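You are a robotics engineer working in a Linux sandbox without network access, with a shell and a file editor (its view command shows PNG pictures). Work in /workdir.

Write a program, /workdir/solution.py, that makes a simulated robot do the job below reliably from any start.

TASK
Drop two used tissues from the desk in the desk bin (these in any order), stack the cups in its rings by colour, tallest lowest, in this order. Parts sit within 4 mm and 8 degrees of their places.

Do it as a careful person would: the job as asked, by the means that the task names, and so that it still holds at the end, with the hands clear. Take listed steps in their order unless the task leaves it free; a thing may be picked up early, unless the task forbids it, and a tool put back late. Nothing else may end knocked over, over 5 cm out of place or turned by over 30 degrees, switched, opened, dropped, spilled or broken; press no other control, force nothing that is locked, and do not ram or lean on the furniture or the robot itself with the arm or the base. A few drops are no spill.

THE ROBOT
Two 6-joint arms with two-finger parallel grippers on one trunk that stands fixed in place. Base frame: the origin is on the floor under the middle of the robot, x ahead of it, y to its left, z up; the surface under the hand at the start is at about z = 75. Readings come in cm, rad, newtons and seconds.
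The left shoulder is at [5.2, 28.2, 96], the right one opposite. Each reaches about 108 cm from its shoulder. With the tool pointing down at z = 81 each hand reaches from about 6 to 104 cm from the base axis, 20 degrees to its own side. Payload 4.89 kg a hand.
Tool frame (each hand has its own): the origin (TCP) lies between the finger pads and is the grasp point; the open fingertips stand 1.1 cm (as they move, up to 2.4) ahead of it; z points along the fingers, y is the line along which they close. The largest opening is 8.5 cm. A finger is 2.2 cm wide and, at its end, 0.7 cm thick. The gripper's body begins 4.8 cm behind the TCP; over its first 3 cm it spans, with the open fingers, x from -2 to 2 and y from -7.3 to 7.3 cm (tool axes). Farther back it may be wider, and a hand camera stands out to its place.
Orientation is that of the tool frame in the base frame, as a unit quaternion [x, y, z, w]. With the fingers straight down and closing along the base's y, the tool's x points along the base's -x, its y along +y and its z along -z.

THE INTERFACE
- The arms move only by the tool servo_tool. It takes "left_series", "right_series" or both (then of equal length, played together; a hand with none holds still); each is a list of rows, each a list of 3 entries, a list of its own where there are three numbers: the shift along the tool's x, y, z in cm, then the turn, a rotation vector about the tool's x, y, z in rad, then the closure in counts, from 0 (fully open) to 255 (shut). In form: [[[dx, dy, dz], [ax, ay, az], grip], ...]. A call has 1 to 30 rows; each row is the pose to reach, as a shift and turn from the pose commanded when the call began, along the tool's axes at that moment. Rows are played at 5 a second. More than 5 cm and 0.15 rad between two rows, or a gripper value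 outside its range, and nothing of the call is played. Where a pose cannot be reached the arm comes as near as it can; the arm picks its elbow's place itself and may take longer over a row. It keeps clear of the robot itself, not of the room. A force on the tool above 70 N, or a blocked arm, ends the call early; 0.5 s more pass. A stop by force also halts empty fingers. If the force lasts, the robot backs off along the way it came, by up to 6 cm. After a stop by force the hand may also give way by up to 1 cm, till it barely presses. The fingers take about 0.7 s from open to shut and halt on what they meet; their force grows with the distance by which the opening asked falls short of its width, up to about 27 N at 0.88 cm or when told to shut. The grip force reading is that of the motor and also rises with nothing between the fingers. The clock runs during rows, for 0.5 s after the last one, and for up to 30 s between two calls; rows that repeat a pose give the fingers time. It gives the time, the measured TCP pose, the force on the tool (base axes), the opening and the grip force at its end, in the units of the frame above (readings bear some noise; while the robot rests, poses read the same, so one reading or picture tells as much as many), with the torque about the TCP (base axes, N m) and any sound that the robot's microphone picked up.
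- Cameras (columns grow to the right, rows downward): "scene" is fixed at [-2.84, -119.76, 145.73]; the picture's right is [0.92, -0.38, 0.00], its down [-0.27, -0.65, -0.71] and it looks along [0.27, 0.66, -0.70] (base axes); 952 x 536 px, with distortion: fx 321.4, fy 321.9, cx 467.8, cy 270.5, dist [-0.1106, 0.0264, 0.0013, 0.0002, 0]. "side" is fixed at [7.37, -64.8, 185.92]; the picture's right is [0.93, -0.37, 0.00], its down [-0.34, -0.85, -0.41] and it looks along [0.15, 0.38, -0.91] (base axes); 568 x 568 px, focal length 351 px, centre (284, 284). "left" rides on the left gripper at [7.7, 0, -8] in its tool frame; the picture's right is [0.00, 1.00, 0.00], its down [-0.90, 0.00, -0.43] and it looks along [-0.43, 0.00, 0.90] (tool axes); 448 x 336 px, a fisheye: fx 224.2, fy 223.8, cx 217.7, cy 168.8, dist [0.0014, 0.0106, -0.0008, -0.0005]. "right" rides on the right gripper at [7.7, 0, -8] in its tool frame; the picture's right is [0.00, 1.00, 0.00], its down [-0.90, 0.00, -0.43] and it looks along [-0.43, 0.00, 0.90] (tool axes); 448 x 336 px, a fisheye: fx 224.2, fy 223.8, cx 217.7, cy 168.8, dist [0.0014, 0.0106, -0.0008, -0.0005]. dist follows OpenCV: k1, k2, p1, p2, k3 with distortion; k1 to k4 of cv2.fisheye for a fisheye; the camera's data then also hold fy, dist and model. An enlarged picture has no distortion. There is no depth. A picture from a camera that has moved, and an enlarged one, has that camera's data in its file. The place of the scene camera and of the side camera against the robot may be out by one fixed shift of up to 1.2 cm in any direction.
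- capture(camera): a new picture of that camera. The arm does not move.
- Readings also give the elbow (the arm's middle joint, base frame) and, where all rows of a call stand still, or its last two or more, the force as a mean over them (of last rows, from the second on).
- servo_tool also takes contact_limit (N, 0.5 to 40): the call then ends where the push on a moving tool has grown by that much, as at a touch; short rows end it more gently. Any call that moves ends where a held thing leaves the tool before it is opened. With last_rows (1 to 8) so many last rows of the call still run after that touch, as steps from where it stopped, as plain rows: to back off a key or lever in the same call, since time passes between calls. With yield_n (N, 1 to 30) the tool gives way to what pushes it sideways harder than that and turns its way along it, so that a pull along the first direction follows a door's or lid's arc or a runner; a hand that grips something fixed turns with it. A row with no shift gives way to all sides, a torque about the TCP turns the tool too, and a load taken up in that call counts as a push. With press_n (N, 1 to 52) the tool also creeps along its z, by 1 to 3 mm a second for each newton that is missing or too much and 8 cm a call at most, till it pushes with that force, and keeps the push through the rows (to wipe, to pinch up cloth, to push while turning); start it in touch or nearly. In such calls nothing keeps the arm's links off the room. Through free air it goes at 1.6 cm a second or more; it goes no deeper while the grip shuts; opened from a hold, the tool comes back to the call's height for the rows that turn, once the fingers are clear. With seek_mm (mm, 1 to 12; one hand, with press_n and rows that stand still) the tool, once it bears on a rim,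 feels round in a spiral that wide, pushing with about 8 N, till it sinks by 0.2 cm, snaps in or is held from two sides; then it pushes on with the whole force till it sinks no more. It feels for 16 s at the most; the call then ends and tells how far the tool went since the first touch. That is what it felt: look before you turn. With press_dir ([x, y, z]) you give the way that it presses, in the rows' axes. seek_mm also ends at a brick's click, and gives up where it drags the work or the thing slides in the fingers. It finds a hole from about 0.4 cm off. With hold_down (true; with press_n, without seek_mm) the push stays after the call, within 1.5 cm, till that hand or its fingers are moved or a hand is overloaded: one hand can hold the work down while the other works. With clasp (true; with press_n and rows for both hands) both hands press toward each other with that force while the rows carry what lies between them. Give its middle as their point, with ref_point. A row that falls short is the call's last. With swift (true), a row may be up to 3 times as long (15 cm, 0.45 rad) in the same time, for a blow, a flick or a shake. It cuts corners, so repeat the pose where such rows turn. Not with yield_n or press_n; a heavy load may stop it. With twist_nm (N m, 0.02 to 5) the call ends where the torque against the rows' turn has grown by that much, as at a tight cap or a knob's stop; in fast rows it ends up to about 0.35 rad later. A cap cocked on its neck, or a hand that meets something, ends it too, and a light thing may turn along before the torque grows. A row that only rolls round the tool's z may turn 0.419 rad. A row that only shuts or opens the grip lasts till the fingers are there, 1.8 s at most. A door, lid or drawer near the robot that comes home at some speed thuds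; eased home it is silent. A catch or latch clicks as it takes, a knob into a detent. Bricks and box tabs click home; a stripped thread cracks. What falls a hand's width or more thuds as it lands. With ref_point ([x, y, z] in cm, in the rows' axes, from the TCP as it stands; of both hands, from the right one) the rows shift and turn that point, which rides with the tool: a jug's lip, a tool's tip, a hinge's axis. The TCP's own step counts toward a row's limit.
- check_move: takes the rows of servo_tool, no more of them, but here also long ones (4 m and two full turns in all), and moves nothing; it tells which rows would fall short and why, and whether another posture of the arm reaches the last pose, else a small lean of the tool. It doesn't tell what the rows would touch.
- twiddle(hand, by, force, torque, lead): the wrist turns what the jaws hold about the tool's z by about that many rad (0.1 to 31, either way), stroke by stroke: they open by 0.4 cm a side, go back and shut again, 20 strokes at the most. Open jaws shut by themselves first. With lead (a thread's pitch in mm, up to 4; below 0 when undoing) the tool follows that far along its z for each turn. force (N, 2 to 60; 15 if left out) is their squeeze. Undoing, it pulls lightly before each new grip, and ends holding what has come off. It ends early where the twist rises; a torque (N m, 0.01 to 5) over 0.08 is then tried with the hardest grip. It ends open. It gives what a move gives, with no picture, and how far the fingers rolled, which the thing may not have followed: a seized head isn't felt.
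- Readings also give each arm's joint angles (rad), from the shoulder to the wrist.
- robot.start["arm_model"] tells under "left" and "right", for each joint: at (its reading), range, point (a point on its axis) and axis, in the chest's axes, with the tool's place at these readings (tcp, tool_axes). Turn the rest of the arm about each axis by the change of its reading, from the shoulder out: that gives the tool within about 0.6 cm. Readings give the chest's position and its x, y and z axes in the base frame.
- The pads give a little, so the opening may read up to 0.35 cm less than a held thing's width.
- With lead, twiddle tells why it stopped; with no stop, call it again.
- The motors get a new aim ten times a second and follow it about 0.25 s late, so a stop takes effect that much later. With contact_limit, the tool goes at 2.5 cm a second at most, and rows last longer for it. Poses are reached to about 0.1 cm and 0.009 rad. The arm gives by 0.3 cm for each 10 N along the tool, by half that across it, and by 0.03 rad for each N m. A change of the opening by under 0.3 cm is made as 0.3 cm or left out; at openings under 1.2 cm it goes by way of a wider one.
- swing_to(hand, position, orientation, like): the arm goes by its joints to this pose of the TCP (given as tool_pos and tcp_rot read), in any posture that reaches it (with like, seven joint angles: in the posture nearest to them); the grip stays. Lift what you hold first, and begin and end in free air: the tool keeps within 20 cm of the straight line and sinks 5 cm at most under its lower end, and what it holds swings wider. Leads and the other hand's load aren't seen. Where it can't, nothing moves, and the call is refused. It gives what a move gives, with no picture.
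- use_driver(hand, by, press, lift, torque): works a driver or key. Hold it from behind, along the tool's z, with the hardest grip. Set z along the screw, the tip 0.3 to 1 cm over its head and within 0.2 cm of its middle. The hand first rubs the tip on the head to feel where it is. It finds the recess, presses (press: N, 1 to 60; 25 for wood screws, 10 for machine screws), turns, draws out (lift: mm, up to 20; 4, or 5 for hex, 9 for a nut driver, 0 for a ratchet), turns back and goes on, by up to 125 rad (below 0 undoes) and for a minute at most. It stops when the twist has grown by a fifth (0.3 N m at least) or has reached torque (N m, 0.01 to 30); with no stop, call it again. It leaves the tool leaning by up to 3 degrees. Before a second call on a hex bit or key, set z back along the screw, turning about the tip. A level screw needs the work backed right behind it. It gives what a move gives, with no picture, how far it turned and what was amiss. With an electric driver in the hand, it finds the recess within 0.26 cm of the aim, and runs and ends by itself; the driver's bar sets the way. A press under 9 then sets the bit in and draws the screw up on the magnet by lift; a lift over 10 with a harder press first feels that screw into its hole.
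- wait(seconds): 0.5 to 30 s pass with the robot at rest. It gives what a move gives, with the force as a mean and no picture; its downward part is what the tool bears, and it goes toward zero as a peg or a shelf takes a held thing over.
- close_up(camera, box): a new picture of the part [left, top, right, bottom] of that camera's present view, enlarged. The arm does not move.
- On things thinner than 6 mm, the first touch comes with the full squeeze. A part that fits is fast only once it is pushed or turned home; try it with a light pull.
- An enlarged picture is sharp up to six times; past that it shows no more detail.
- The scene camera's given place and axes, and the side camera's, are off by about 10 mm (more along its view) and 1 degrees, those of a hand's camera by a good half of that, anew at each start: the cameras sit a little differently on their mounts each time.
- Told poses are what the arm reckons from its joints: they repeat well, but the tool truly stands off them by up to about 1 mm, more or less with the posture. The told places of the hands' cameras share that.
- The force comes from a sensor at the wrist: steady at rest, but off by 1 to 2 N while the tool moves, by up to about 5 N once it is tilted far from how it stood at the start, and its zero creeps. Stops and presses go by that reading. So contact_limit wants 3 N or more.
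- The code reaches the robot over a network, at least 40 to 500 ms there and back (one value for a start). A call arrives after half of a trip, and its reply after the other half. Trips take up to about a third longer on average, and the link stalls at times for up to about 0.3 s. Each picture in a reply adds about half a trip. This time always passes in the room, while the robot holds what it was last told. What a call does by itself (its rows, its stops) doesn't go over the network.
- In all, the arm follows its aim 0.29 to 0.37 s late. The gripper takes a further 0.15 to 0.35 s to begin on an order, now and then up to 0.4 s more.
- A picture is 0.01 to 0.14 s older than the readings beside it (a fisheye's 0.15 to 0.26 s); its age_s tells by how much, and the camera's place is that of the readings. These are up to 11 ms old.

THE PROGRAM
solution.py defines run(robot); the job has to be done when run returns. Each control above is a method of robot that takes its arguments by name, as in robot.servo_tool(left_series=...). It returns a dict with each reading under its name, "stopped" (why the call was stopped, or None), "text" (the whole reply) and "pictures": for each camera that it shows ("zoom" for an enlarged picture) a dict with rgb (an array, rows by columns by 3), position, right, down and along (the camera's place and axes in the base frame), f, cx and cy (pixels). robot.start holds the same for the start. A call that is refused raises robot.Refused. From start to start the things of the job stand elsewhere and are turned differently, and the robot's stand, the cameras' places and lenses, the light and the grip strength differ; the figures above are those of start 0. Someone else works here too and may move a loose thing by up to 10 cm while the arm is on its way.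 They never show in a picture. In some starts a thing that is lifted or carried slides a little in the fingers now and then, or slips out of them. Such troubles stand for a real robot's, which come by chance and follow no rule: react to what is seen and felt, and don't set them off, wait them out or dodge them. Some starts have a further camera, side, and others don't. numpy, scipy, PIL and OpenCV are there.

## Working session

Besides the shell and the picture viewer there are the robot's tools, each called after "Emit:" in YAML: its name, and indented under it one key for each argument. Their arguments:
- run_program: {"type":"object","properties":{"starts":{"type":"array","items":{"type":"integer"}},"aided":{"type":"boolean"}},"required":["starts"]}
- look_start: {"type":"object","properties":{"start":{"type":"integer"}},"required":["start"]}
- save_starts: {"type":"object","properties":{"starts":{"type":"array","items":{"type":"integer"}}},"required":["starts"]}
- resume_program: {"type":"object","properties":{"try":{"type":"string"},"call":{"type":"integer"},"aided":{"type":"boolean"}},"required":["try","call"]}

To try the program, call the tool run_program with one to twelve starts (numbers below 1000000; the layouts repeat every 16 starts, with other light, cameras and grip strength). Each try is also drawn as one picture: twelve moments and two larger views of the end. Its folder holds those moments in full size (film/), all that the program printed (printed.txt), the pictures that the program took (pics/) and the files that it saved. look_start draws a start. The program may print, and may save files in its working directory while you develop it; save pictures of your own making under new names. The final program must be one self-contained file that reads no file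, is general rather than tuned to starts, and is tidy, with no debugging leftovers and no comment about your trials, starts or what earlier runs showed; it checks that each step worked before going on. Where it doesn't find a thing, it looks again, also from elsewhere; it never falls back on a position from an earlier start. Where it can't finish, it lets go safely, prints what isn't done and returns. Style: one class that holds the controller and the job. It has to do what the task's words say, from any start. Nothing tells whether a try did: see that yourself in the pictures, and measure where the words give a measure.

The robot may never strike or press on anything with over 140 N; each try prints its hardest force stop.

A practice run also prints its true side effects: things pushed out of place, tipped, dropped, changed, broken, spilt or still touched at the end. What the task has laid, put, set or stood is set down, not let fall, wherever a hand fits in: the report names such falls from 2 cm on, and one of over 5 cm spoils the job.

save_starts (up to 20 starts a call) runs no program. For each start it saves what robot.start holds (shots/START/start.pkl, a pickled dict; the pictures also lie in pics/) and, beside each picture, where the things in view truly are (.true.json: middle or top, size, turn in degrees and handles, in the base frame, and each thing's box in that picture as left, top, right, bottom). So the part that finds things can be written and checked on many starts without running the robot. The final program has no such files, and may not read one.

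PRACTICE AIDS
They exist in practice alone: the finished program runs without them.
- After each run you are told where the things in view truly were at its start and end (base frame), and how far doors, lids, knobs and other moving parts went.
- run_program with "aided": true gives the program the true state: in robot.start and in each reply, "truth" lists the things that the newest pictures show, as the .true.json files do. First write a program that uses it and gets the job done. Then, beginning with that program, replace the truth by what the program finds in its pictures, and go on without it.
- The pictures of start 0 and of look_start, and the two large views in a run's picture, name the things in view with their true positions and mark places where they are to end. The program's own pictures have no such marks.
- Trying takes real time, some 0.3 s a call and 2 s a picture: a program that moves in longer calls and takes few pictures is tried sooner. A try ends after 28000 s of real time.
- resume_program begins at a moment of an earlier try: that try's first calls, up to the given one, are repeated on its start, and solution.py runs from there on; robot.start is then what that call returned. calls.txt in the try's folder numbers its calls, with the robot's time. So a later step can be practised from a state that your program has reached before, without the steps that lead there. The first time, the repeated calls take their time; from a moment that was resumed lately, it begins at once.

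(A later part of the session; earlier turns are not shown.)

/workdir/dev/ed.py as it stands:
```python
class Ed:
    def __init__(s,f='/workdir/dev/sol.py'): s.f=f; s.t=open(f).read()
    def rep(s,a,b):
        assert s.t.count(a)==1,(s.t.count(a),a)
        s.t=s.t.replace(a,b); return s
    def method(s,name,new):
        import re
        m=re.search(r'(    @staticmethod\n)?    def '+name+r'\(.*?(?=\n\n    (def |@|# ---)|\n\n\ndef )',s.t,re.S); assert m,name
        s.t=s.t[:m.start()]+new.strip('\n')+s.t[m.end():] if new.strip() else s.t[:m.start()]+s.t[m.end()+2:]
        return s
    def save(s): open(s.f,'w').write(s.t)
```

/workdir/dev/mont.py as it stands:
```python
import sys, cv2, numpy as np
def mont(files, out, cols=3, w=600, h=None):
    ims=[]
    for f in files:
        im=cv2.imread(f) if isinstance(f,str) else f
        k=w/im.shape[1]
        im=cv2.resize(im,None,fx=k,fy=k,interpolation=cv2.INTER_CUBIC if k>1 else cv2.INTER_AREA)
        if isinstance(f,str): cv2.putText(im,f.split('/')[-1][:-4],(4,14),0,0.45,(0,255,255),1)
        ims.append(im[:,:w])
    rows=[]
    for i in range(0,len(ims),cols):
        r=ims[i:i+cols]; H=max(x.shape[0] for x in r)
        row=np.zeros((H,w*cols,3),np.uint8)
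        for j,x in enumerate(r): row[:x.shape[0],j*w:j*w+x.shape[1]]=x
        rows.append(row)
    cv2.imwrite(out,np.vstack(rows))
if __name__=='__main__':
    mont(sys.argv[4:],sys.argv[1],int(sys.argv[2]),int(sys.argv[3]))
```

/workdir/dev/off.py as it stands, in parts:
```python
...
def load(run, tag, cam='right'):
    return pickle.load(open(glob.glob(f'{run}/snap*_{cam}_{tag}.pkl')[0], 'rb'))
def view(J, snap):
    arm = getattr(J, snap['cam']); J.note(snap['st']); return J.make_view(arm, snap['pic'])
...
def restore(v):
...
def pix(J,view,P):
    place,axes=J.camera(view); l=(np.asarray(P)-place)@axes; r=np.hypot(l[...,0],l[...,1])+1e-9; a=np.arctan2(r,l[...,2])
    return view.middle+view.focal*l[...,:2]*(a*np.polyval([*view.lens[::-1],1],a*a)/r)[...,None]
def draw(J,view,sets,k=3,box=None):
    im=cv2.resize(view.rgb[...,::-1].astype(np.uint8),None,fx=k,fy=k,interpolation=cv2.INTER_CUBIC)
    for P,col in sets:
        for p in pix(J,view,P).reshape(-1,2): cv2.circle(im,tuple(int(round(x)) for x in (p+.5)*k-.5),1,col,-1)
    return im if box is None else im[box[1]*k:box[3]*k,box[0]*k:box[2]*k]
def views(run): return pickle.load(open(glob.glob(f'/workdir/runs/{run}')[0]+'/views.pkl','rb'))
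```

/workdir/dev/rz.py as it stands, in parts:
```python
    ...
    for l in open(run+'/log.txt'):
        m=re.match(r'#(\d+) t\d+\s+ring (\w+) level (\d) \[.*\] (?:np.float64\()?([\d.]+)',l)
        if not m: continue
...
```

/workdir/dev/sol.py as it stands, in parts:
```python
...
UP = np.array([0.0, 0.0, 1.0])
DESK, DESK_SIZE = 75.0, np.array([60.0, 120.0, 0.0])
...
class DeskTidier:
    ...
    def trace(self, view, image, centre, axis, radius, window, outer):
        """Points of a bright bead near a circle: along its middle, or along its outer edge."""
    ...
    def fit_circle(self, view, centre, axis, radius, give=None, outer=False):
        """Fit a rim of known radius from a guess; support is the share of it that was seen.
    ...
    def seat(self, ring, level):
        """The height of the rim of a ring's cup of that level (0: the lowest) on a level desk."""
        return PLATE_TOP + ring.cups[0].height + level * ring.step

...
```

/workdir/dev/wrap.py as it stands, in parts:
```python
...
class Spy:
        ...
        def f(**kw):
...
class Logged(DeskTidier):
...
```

```bash
cd /workdir; cat dev/off.py; cat > dev/t10.py <<'E'
import sys; sys.path.insert(0,'/workdir/dev')
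from off import *
import pickle
V={v['n']:v for v in pickle.load(open('/workdir/runs/042_start57/views.pkl','rb'))}
ims=[]
for n in (494,550):
    v=V[n]; rgb=np.asarray(v['pic']['rgb']).astype(np.uint8)
    c=rgb[168-70:168+70,218-70:218+70]
    print(v['pic']['cx'],v['pic']['cy'],v['pose'])
    ims.append(rgb)
cv2.imwrite('/workdir/v/a.png',cv2.resize(np.hstack(ims),None,fx=1.5,fy=1.5,interpolation=cv2.INTER_CUBIC)[...,::-1])
E
python3 dev/t10.py
```

```text
import sys; sys.path.insert(0,'/workdir/dev')
import pickle, glob, json, time, numpy as np, cv2
import sol
from sol import *
from mont import mont
class Fake:
    def __init__(s, st): s.start = st
def load(run, tag, cam='right'):
    return pickle.load(open(glob.glob(f'{run}/snap*_{cam}_{tag}.pkl')[0], 'rb'))
def view(J, snap):
    arm = getattr(J, snap['cam']); J.note(snap['st']); return J.make_view(arm, snap['pic'])
np.set_printoptions(suppress=True,linewidth=200,precision=2)
ST=pickle.load(open('/workdir/shots/0/start.pkl','rb'))
def restore(v):
    J=DeskTidier(Fake(ST)); arm=getattr(J,v['cam']); arm.pose=v['pose'].copy(); arm.axes=v['axes']; arm.mount=v['mount']; arm.wood=v['wood']
    J.held=v['held'] and Record(**vars(v['held'])); J.bin=v['bin']; (J.front,J.left.edge,J.right.edge)=v['desk'] if isinstance(v['desk'],tuple) else (None,)*3; J.rings=v['rings']; J.cups=v.get('cups',[])
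    K={k.name:k for k in (TALL,SHORT,COFFEE)}
    for r,R in zip(J.rings,RINGS):
        r.cups=R['cups']
        if not hasattr(r,'blocked'): r.blocked=False
        if not hasattr(r,'rims'): r.rims=[r.rim.centre] if r.rim else []
    for c in J.cups+[J.held]*bool(J.held): c.kind=K[c.kind.name]
    return J,J.make_view(arm,v['pic'])
def pix(J,view,P):
    place,axes=J.camera(view); l=(np.asarray(P)-place)@axes; r=np.hypot(l[...,0],l[...,1])+1e-9; a=np.arctan2(r,l[...,2])
    return view.middle+view.focal*l[...,:2]*(a*np.polyval([*view.lens[::-1],1],a*a)/r)[...,None]
def draw(J,view,sets,k=3,box=None):
    im=cv2.resize(view.rgb[...,::-1].astype(np.uint8),None,fx=k,fy=k,interpolation=cv2.INTER_CUBIC)
    for P,col in sets:
        for p in pix(J,view,P).reshape(-1,2): cv2.circle(im,tuple(int(round(x)) for x in (p+.5)*k-.5),1,col,-1)
    return im if box is None else im[box[1]*k:box[3]*k,box[0]*k:box[2]*k]
def views(run): return pickle.load(open(glob.glob(f'/workdir/runs/{run}')[0]+'/views.pkl','rb'))
217.7 168.8 [64.13  3.47 99.95 -0.2  -0.   -0.  ]
217.7 168.8 [ 64.28   5.06 100.03   0.01  -0.    -0.  ]
```

View /workdir/v/a.png

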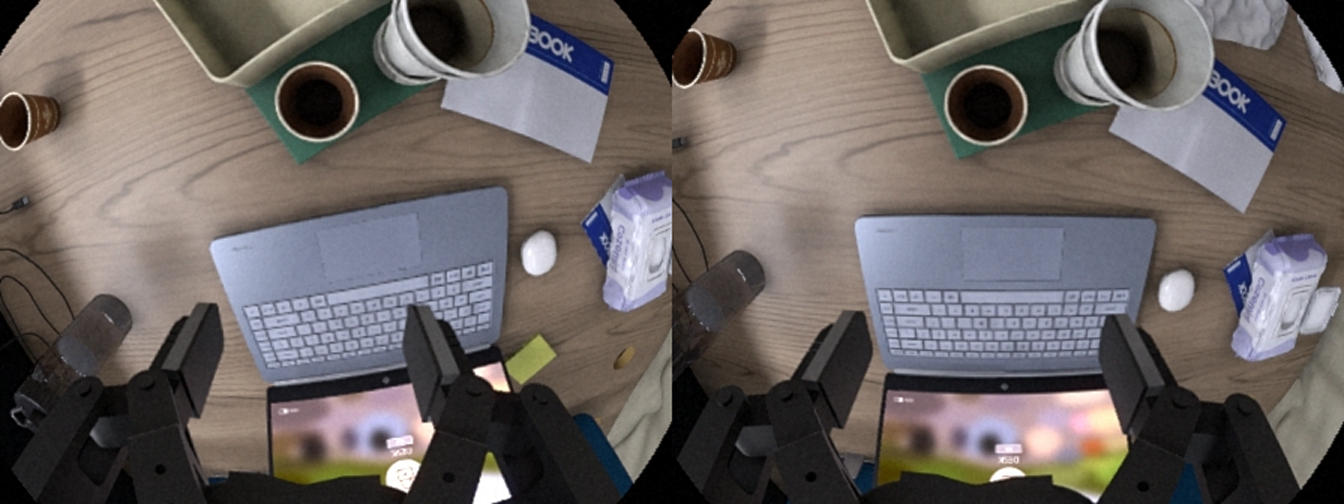

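```bash
cd /workdir; cat > dev/t10.py <<'E'
import sys; sys.path.insert(0,'/workdir/dev')
from off import *
V={v['n']:v for v in views('042_start57')}
ims=[]
for n in (494,550,692):
    v=V[n]; J,view=restore(v); ring=J.rings[1]
    T=[t for t in v['truth'] if 'coffee' in t['name']]
    print([ (t['size']) for t in T])
    t=max((t for t in T if np.linalg.norm(np.array(t['centre'][:2])-ring.centre)<2),key=lambda t:t['centre'][2])
    c=np.array(t['centre'])+[0,0,2.88]
    rim=J.fit_circle(view,c,UP,3.06)
    P=J.trace(view,view.rgb[...,1:].mean(2),np.r_[rim.centre[:2],c[2]],UP,3.06,.3,False)
    r=np.linalg.norm(P[:,:2]-rim.centre[:2],axis=1)
    print(n,rim.centre,c,r[::3].round(2))
    u=pix(J,view,c).astype(int)
    ims.append(draw(J,view,[(P,(0,0,255))],6,(u[0]-38,u[1]-38,u[0]+38,u[1]+38)))
cv2.imwrite('/workdir/v/a.png',np.hstack(ims))
E
python3 dev/t10.py
```

```text
[[6.1, 6.1, 6.0], [6.1, 6.1, 6.0], [6.1, 6.1, 6.0]]
494 [56.42  4.93 81.45] [56.4   4.9  81.88] [3.02 3.06 3.06 3.07 3.07 3.03 3.02 2.99 2.97 2.96 2.97 2.98 3.02 3.03 3.05 3.05 3.02 3.02 3.   2.96 2.95 2.95 2.95 2.98]
[[6.1, 6.1, 6.0], [6.1, 6.1, 6.0], [6.1, 6.1, 6.0]]
550 [56.73  4.71 81.38] [56.7   4.6  81.88] [3.   3.02 3.04 3.05 3.05 3.05 3.01 3.   2.98 2.97 2.97 2.97 3.01 3.03 3.06 3.07 3.06 3.02 2.98 2.97 2.95 2.94 2.94 2.97]
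[[6.1, 6.1, 6.0], [6.1, 6.1, 6.0], [6.1, 6.1, 6.0]]
692 [56.56  4.75 84.29] [56.5   4.7  84.18] [3.07 3.06 3.08 3.06 3.06 3.07 3.08 3.07 3.08 3.07 3.08 3.09 3.07 3.07 3.07 3.07 3.08 3.08 3.07 3.07 3.08 3.09 3.08 3.08]
```

View /workdir/v/a.png

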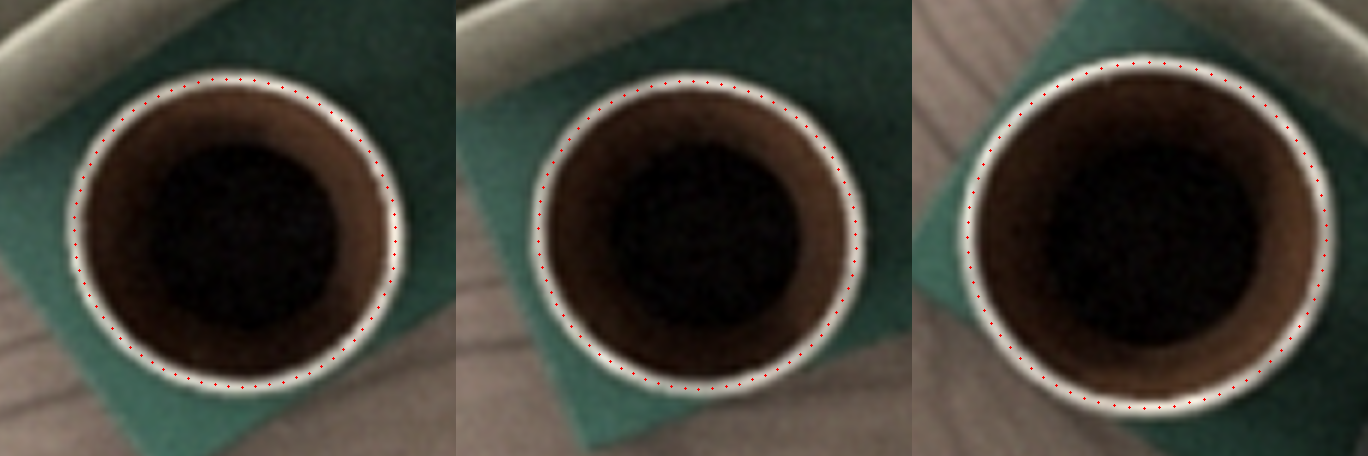

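```bash
cd /workdir; sed 's/np.float64//g; s/  */ /g' runs/042_start57/log.txt | grep -v "bin err" | awk -F'[# ]' '($2<=456) || /^ #/' | grep -v "  ring\| ring " | cut -c1-140 | grep -n "DROP\|TAKE\|held\|STAND\|TURN\|^ #\|SETB\|lying" | sed -n 1,75p; sed -n 186,194p runs/042_start57/calls.txt | cut -c1-200
```

```text
4:#34 t64 TAKE tall cup [ 46.58 -16.6 86.46]
5:#39 t70 held [-0.02 0.03 -0.76] [0.1 0.7] z 85.7 open 6.84 0.6 err [-0.01 -0. 0.04] tilt 0.6 0
7:#42 t87 DROP tall cup [ 52.87 -23.22 84.98]
8:#43 t89 SETBACK dropped on purpose
10: # 60 t 121.9 ['right hand out of reach, approached as far as the arm can: row 3 (row 3: joint 3 at its en']
11: # 61 t 123.0 ['right hand out of reach, approached as far as the arm can: row 1 (row 1: joint 3 at its en']
12:#65 t127 lying None
13:#73 t146 lying [ 53.35 -23.91 78.21] head 298 tilt 84 0.85 err [-0.05 -0.01 0.11] 85
14:#73 t146 STAND UP [59. -9.99]
15:#73 t146 TURN ROUND [59. -9.99]
19:#108 t226 lying [59.13 -9.96 78.21] head 262 tilt 84 0.87 err [-0.07 0.04 0.11] 85
20:#108 t226 STAND UP [ 53. -42.49]
22:#117 t252 TAKE tall cup [ 58.36 -15.63 78.67]
24:#124 t266 held [ 0.62 0.05 -0.61] [43.7 0.2] z 97.1 open 6.49 2.1 err [-0.01 0.02 0.26] tilt 0.1 1
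26:#127 t272 held [ 0.62 0.05 -0.61] [43.7 0.2] z 87.8 open 6.49 1.3 err [0.01 0.05 0.22] tilt 0.3 0
27:#130 t277 held [ 0.62 0.05 -0.61] [43.7 0.2] z 85.6 open 6.49 1.7 err [-0.02 0.05 -0.01] tilt 0.2 0
29:#152 t320 TAKE tall cup [ 53.08 -42.4 86.47]
30:#157 t326 held [ 0.03 0.03 -0.72] [-0. 0.4] z 85.8 open 6.89 1.1 err [-0.04 0.05 0.06] tilt 0.6 1
33:#161 t335 held [-0. 0.03 -0.67] [0.3 0.6] z 95.1 open 6.89 0.9 err [0. 0.04 0.02] tilt 0.7 0
35: # 163 t 342.3 ['stopped in row 19 (right hand): the held thing left the tool; the commanded pose is now th']
36:#165 t344 held [ 0.05 0.04 -0.76] [0.6 0.7] z 86.6 open 6.89 0.5 err [ 0.08 0.04 -0.03] tilt 0.6 0
38:#181 t375 TAKE short cup [ 30.95 -30.83 84.56]
39:#186 t381 held [ 0.05 0.02 -0.78] [ 0.2 -0.1] z 83.8 open 6.89 1.2 err [0.05 0.03 0.08] tilt 0.2 0
41: # 189 t 396.8 ['the right wrist leant on something, up to 43 N']
42:#189 t397 DROP short cup [ 57.67 -17.59 84.52]
43: # 190 t 399.1 ['the right wrist leant on something, up to 41 N']
44:#190 t399 SETBACK dropped on purpose
45: # 191 t 400.8 ['the right wrist leant on something, up to 39 N']
46: # 192 t 403.3 ['the right wrist leant on something, up to 38 N']
48:#211 t436 lying [ 57.96 -17.5 78.2 ] head 335 tilt 83 0.92 err [0.06 0. 0.1 ] 84
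49:#211 t436 STAND UP [ 53. -43.49]
50:#211 t436 TURN ROUND [ 53. -43.49]
54:#246 t518 lying [ 53.05 -43.45 78.2 ] head 240 tilt 83 0.92 err [-0.05 0.05 0.1 ] 84
55:#246 t518 STAND UP [ 57. -13.99]
57:#255 t544 TAKE short cup [ 50.69 -47.63 78.66]
59:#262 t558 held [ 0.56 0.01 -0.74] [37.1 -0.3] z 97.0 open 6.49 2.1 err [-0.02 -0.02 0.18] tilt 0.4 1
61:#265 t565 held [ 0.56 0.01 -0.74] [37.1 -0.3] z 85.8 open 6.49 1.3 err [-0.01 0.05 0.23] tilt 0.1 1
62:#268 t570 held [ 0.56 0.01 -0.74] [37.1 -0.3] z 83.6 open 6.51 1.6 err [ 0.01 -0.03 0.04] tilt 0.1 1
64:#290 t613 TAKE short cup [ 57. -13.86 84.57]
65:#295 t619 held [ 0.03 0.04 -0.69] [-0.1 0.3] z 83.9 open 6.89 0.9 err [-0.01 -0.02 0.1 ] tilt 0.2 0
68:#298 t625 held [ 0.03 0.04 -0.67] [-0. 0.3] z 99.8 open 6.89 1.1 err [-0.04 0.03 0.11] tilt 0.3 0
70: # 300 t 633.4 ['stopped in row 23 (right hand): the force on the tool changed by as much as was asked; the']
71:#302 t635 held [ 0.02 0.04 -0.8 ] [0.3 0.7] z 89.6 open 7.08 5.8 err [ 0. 0.11 -0.03] tilt 0.9 1
74:#316 t658 TAKE short cup [52.7 14.07 90.42]
75:#322 t665 held [-0.03 0.02 -0.74] [-0.3 0.5] z 89.7 open 6.89 1.5 err [0.1 0.07 0.04] tilt 0.7 1
77:#324 t668 held [-0.15 -0.04 -0.58] [ 2.8 -0.5] z 91.0 open 6.84 1.1 err [ 0.5 0.14 -0.05] tilt 3.0 1
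80:#339 t692 TAKE short cup [52.54 14.12 90.46]
81:#344 t698 held [-0. -0.01 -0.73] [-0.2 0.5] z 89.8 open 7.08 6.8 err [-0.04 0.05 0.12] tilt 0.7 1
83:#346 t702 held [-0.23 0.03 -0.39] [2.9 1.4] z 91.0 open 6.84 0.2 err [ 0.51 0.05 -0.17] tilt 3.5 1
85:#363 t736 TAKE coffee cup [ 36.58 -15.38 80.99]
86:#368 t743 held [-0.05 0.05 0.13] [0.4 0.1] z 81.1 open 5.61 1.2 err [-0.02 0.14 0.11] tilt 0.3 0
88:#371 t761 DROP coffee cup [ 56.42 -13.75 81.23]
89:#372 t763 SETBACK dropped on purpose
91:#392 t799 lying [ 56.51 -14.2 77.7 ] head 37 tilt 82 0.81 err [-0.19 -0. 0.1 ] 83
92:#392 t799 STAND UP [ 53. -43.99]
93:#392 t799 TURN ROUND [ 53. -43.99]
96: # 400 t 824.6 ['stopped in row 2 (right hand): the held thing left the tool; the commanded pose is now the']
98:#429 t885 lying [ 52.99 -43.82 77.7 ] head 227 tilt 82 0.82 err [0.09 0.38 0.1 ] 83
99:#429 t885 STAND UP [ 56.5 -13.99]
101:#438 t911 TAKE coffee cup [ 51.17 -46.04 77.74]
103:#449 t930 held [ 0.56 0.06 -0.47] [42.3 0.3] z 97.2 open 5.39 0.9 err [-0.12 -0.18 0. ] tilt 0.2 2
105:#452 t936 held [ 0.56 0.06 -0.47] [42.3 0.3] z 82.3 open 5.39 1.3 err [-0.1 -0.25 0.07] tilt 0.1 2
106:#455 t941 held [ 0.56 0.06 -0.47] [42.3 0.3] z 80.2 open 5.39 0.7 err [-0.12 -0.24 -0.09] tilt 0.4 1
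107: # 487 t 1003.4 ['stopped in row 19 (right hand): the held thing left the tool; the commanded pose is now th']
108: # 515 t 1055.0 ['stopped in row 16 (right hand): the held thing left the tool; the commanded pose is now th']
109: # 522 t 1069.0 ['stopped in row 17 (right hand): the force on the tool changed by as much as was asked; the']
110: # 529 t 1082.4 ['stopped in row 15 (right hand): the force on the tool changed by as much as was asked; the']
111: # 563 t 1145.4 ['stopped in row 2 (right hand): the held thing left the tool; the commanded pose is now the']
112: # 572 t 1162.0 ['stopped in row 17 (right hand): the force on the tool changed by as much as was asked; the']
113: # 586 t 1188.9 ['stopped in row 14 (right hand): the force on the tool changed by as much as was asked; the']
114: # 628 t 1267.4 ['stopped in row 15 (right hand): the held thing left the tool; the commanded pose is now th']
115: # 635 t 1281.4 ['stopped in row 17 (right hand): the force on the tool changed by as much as was asked; the']
116: # 642 t 1294.8 ['stopped in row 15 (right hand): the force on the tool changed by as much as was asked; the']
117: # 676 t 1358.5 ['stopped in row 2 (right hand): the held thing left the tool; the commanded pose is now the']
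118: # 685 t 1375.2 ['stopped in row 17 (right hand): the force on the tool changed by as much as was asked; the']
186 381.4 s capture
187 385.5 s servo_tool
188 389.0 s servo_tool
189 396.8 s servo_tool
190 399.1 s servo_tool
191 400.8 s servo_tool
192 403.3 s servo_tool
193 404.8 s servo_tool
194 408.5 s servo_tool
```

```bash
cd /workdir; cat > dev/t11.py <<'E'
import sys; sys.path.insert(0,'/workdir/dev')
from off import *
import re
for run in sys.argv[1:]:
  V={v['n']:v for v in views(run)}; out=[]; seen=set()
  for l in open(f'/workdir/runs/{run}/log.txt'):
    m=re.match(r'#(\d+) t\d+\s+ring (\w+) level ([1-3])',l)
    if not m or (m[2],m[3]) in seen: continue
    seen.add((m[2],m[3]))
    v=V[int(m[1])]; J,view=restore(v); ring=J.rings[m[2]=='brown']
    T=[t for t in v['truth'] if 'cup' in t['name'] and np.linalg.norm(np.array(t['centre'][:2])-ring.centre)<2]
    if not T: continue
    t=max(T,key=lambda t:t['centre'][2]); c=np.array(t['centre'])+[0,0,t['size'][2]/2-.12]; R=ring.cups[0].radius
    rim=J.fit_circle(view,c,UP,R)
    P=J.trace(view,view.rgb[...,1:].mean(2),np.r_[rim.centre[:2],c[2]],UP,R,.3,False)
    d=P[:,:2]-rim.centre[:2]; r=np.linalg.norm(d,axis=1); a=np.arctan2(d[:,1],d[:,0])
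    x=np.linalg.lstsq(np.c_[a*0+1,np.cos(a),np.sin(a),np.cos(2*a),np.sin(2*a)],r,rcond=None)[0]
    out.append(f'{m[2][0]}{m[3]}: r{x[0]:.2f} oval{np.hypot(*x[3:]):.3f}')
  print(run,out)
E
python3 dev/t11.py 042_start57 042_start59 042_start60 042_start61 042_start62 028_start28 028_start32;  grep -h "held" runs/042_start{59,60,61,62}/log.txt | grep "open 5\.[2-5]" | cut -c1-100 | awk 'NR%3==1'
```

```text
042_start57 ['w1: r3.71 oval0.013', 'w2: r3.70 oval0.010', 'b1: r3.01 oval0.053', 'b2: r3.07 oval0.005', 'b3: r3.07 oval0.006']
042_start59 ['w1: r3.69 oval0.003', 'w2: r3.71 oval0.007', 'b1: r3.06 oval0.002', 'b2: r3.06 oval0.007', 'b3: r3.06 oval0.006']
042_start60 ['w1: r3.72 oval0.004', 'w2: r3.72 oval0.014', 'b1: r3.08 oval0.014', 'b2: r3.08 oval0.005', 'b3: r3.07 oval0.002']
042_start61 ['w1: r3.71 oval0.010', 'w2: r3.70 oval0.014', 'b1: r3.06 oval0.008', 'b2: r3.06 oval0.005', 'b3: r3.06 oval0.005']
042_start62 ['w1: r3.70 oval0.017', 'w2: r3.70 oval0.008', 'b1: r3.07 oval0.006', 'b2: r3.07 oval0.003', 'b3: r3.06 oval0.006']
028_start28 ['w1: r3.70 oval0.003', 'w2: r3.70 oval0.006', 'b1: r3.06 oval0.014', 'b2: r3.07 oval0.002', 'b3: r3.06 oval0.004']
028_start32 ['w1: r3.70 oval0.007', 'w2: r3.70 oval0.005', 'b1: r3.07 oval0.005', 'b2: r3.06 oval0.003', 'b3: r3.06 oval0.004']
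#468 t902   held [ 0.59  0.05 -0.48] [42.1  0.4] z 97.3 open 5.4 1.8 err [-0.11 -0.16  0.26] tilt 0.
#366 t729   held [ 0.66 -0.03 -0.44] [41.9 -0.4] z 97.2 open 5.37 1.9 err [-0.09 -0.03  0.41] tilt 0
#435 t853   held [0.01 0.06 0.05] [ 0.6 -0. ] z 91.2 open 5.59 1.1 err [-0.04 -0.05  0.22] tilt 0.6 
#359 t680   held [ 0.64 -0.04 -0.51] [42.3 -0.1] z 82.4 open 5.2 2.9 err [-0.14 -0.08  0.21] tilt 0.
#446 t827   held [ 0.09 -0.05  0.17] [-0.  0.] z 86.3 open 5.58 1.6 err [-0.07  0.01  0.08] tilt 0.7
#253 t482   held [ 0.8   0.02 -0.97] [42.5  0. ] z 80.2 open 5.4 1.3 err [0.03 0.13 0.16] tilt 0.2 0
```

```bash
cd /workdir; python3 - <<'E'
import sys; sys.path.insert(0,'dev')
from ed import Ed
e=Ed()
e.rep("""        return ring.rims[level - 1] + ring.step * UP if level else np.r_[ring.centre, self.seat(ring, 0)]
""","""        below = ring.rims[level - 1] if level else np.r_[ring.centre, DESK]
        return np.r_[below[:2], max(below[2] + ring.step, self.seat(ring, level))]
""")
e.save()
E
sed 's/np.float64//g; s/  */ /g' runs/042_start61/log.txt | grep -v "bin err" | awk -F'[# ]' '($2>=245 && $2<=345) || (/^ #/ && $4>=245 && $4<=345)' | cut -c1-140; sed -n 274,290p runs/042_start61/calls.txt | tr '\n' ';'; grep -n "forearm" runs/042_start*/log.txt | cut -c1-160
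```

```text
#247 t479 TAKE short cup [54.9 -8.71 84.54]
#252 t485 held [ 0.01 -0. -0.69] [0.3 0.2] z 83.9 open 6.77 1.4 err [0.09 0. 0.07] tilt 0.1 0
#252 t485 give 0.26
#253 t485 pose [58.4 20.2 89.3] [ 1. -0. 0.] gap 3.09
 # 254 t 489.7 ['stopped in row 14 (right hand): the held thing left the tool; the commanded pose is now th']
#256 t491 held [ 0.05 -0. -0.51] [ 0.3 -2.9] z 98.4 open 6.77 1.3 err [0.04 0.09 0.02] tilt 3.4 3
#258 t494 held [ 0.02 -0.01 -0.49] [ 0.5 -3. ] z 99.8 open 6.73 0.6 err [0.08 0.01 0.03] tilt 3.0 3
#258 t494 aim [-0.17 -0.2 ]
 # 260 t 501.1 ['stopped in row 22 (right hand): the force on the tool changed by as much as was asked; the']
#262 t502 held [ 0.15 0.02 -0.68] [-0.4 -3.8] z 90.0 open 6.83 3.5 err [-0.09 0.04 0.13] tilt 1.2 1
#267 t511 ring white level 2 [-0.26 -0.17] 90.49
#267 t511 RESEAT white [-0.24 -0.08 0.32]
#268 t511 pose [58.2 20.2 89.8] [1. 0. 0.] gap 3.51
#276 t523 TAKE short cup [58.13 20.19 90.64]
 # 278 t 526.3 ['stopped in row 2 (right hand): the held thing left the tool; the commanded pose is now the']
#288 t538 SETBACK the fingers do not come to rest on the short cup
#296 t550 ring white level 2 [-0.3 -0.12] 90.16
#298 t552 ring brown level 0 [ 0.01 -0. ] []
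#301 t556 pose [35.7 -8.7 81.2] [-0. 0. 0.] gap 1.51
#309 t573 TAKE coffee cup [35.61 -8.62 80.98]
#315 t581 held [0.13 0.01 0.09] [-0.3 0.2] z 81.1 open 5.61 1.6 err [ 0. -0.01 0.1 ] tilt 0.7 0
#315 t581 give 0.3
#318 t598 DROP coffee cup [55.93 -8.53 81.27]
#319 t600 SETBACK dropped on purpose
#327 t614 ring white level 2 [-0.29 -0.13] 90.19
#329 t616 ring brown level 0 [0. 0.01] []
#331 t621 spot coffee cup [([55.2, -8.7], 0.84)] [([55.5, -8.8, 77.6], 83)]
#339 t634 lying [55.51 -8.54 77.7 ] head 306 tilt 82 0.83 err [0.01 0.26 0.1 ] 83
#339 t634 STAND UP [ 39. -13.53]
#340 t634 pose [ 56.8 -10.2 78. ] [126. 0. -34.] gap 2.58
274 519.8 s capture;275 522.6 s servo_tool;276 522.7 s capture;277 524.4 s servo_tool;278 526.3 s servo_tool;279 527.4 s wait;280 528.6 s wait;281 529.7 s wait;282 530.8 s wait;283 531.9 s wait;284 533.0 s wait;285 534.1 s wait;286 535.3 s wait;287 536.4 s wait;288 537.5 s wait;289 539.5 s servo_tool;290 541.4 s servo_tool;runs/042_start61/log.txt:21:   # 71 t 137.7 ['the right forearm leant on something, up to 13 N']
```

```bash
cd /workdir; sed 's/np.float64//g; s/  */ /g' runs/042_start61/log.txt | grep -v "bin err" | sed -n 6,26p| cut -c1-160; python3 - <<'E'
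import sys; sys.path.insert(0,'/workdir/dev')
from off import *
for v in views('042_start61'):
    if 55<v['n']<85: print(v['n'],v['by'],v['pose'],v['desk'])
E
```

```text
#34 t60 TAKE tall cup [47.69 -7.92 86.41]
#39 t65 held [ 0.05 -0.02 -0.7 ] [0.4 0.5] z 85.7 open 6.87 1.5 err [ 0.19 -0.01 0. ] tilt 0.6 0
#39 t65 give 0.22
#42 t79 DROP tall cup [ 58.88 -15.48 85.01]
#43 t82 SETBACK dropped on purpose
#51 t94 ring white level 0 [-0.01 0.02] []
#53 t96 ring brown level 0 [0.01 0.01] []
#55 t101 spot tall cup [([58.7, -15.4], 0.89), ([71.6, -2.4], 0.54)] [([58.7, -15.4, 78.1], 85)]
#63 t115 lying [ 58.71 -15.37 78.21] head 165 tilt 84 0.91 err [0.01 0.03 0.11] 85
#63 t115 STAND UP [ 52. -39.53]
#64 t115 pose [ 54. -14.1 78.7] [-15. 0. -43.] gap 0.23
 # 71 t 137.7 ['the right forearm leant on something, up to 13 N']
#72 t138 TAKE tall cup [ 53.31 -13.85 78.66]
#76 t143 give 0.42
#79 t151 held [ 0.6 0.03 -0.57] [37.5 -0. ] z 97.1 open 6.53 1.5 err [0.2 0.06 0.04] tilt 0.2 2
#80 t151 pose [ 52.1 -39.5 85.6] [29. 0. 41.] gap 4.17
#82 t157 held [ 0.6 0.03 -0.57] [37.5 -0. ] z 87.8 open 6.53 2.2 err [0.17 0.17 0.05] tilt 0.3 1
#85 t161 held [ 0.6 0.03 -0.57] [37.5 -0. ] z 85.6 open 6.53 1.8 err [ 0.17 0.26 -0. ] tilt 0.2 1
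#94 t179 ring white level 0 [-0.01 0.03] []
#96 t181 ring brown level 0 [-0.01 0.03] []
#99 t186 pose [ 51.8 -39.6 85.7] [0. 0. 0.] gap 6.47
57 ['examine'] [ 66.36 -15.24 102.05   0.01  -0.    -0.  ] (np.float64(23.5), None, np.float64(-53.53))
59 ['examine'] [ 60.48  -4.35 102.04  -0.    -0.     0.01] (np.float64(23.5), None, np.float64(-53.53))
61 ['examine'] [ 77.39 -15.42 102.02  -0.    -0.     0.  ] (np.float64(23.5), None, np.float64(-53.53))
63 ['examine'] [ 60.52 -26.42 101.98   0.     0.01  -0.  ] (np.float64(23.5), None, np.float64(-53.53))
68 ['approach'] [ 54.01 -14.13  87.69  -0.26   0.    -0.75] (np.float64(23.5), None, np.float64(-53.53))
70 ['approach'] [ 54.13 -14.1   82.56  -0.26   0.    -0.75] (np.float64(23.5), None, np.float64(-53.53))
72 ['approach'] [ 54.12 -14.1   78.6   -0.26  -0.01  -0.76] (np.float64(23.5), None, np.float64(-53.53))
79 ['stand_up'] [ 54.28 -14.08  97.14  -0.27   0.     0.72] (np.float64(23.5), None, np.float64(-53.53))
82 ['carry'] [ 52.15 -39.55  87.75   0.5   -0.     0.71] (np.float64(23.5), None, np.float64(-53.53))
```

```bash
cd /workdir; awk '{ if (length($0)>112) print length($0)": "FNR }' dev/sol.py | tr '\n' ' '; echo; python3 -m pyflakes dev/sol.py 2>&1 | head; python3 - <<'E'
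import re,ast
src=open('/workdir/dev/sol.py').read()
t=ast.parse(src)
names=[n.id for a in t.body if isinstance(a,ast.Assign) for x in a.targets for n in ast.walk(x) if isinstance(n,ast.Name)]
names+=[f.name for c in t.body if isinstance(c,ast.ClassDef) for f in c.body if isinstance(f,ast.FunctionDef)]
names+=[a.asname or a.name for i in t.body if isinstance(i,(ast.Import,ast.ImportFrom)) for a in i.names]
print([ (n,len(re.findall(r'\b'+n+r'\b',src))) for n in names if len(re.findall(r'\b'+n+r'\b',src))<2])
print(re.findall(r'\.squeeze',src))
E
cat > solution.py <<'E'
import sys; sys.path.insert(0,'/workdir/dev')
from wrap import Logged
def run(robot): Logged(robot).run()
E
```

```text
116: 643 113: 791 116: 830 116: 834 117: 1195 114: 1211 117: 1244 116: 1245 
python3.13: No module named pyflakes
[('__init__', 1)]
['.squeeze']
```

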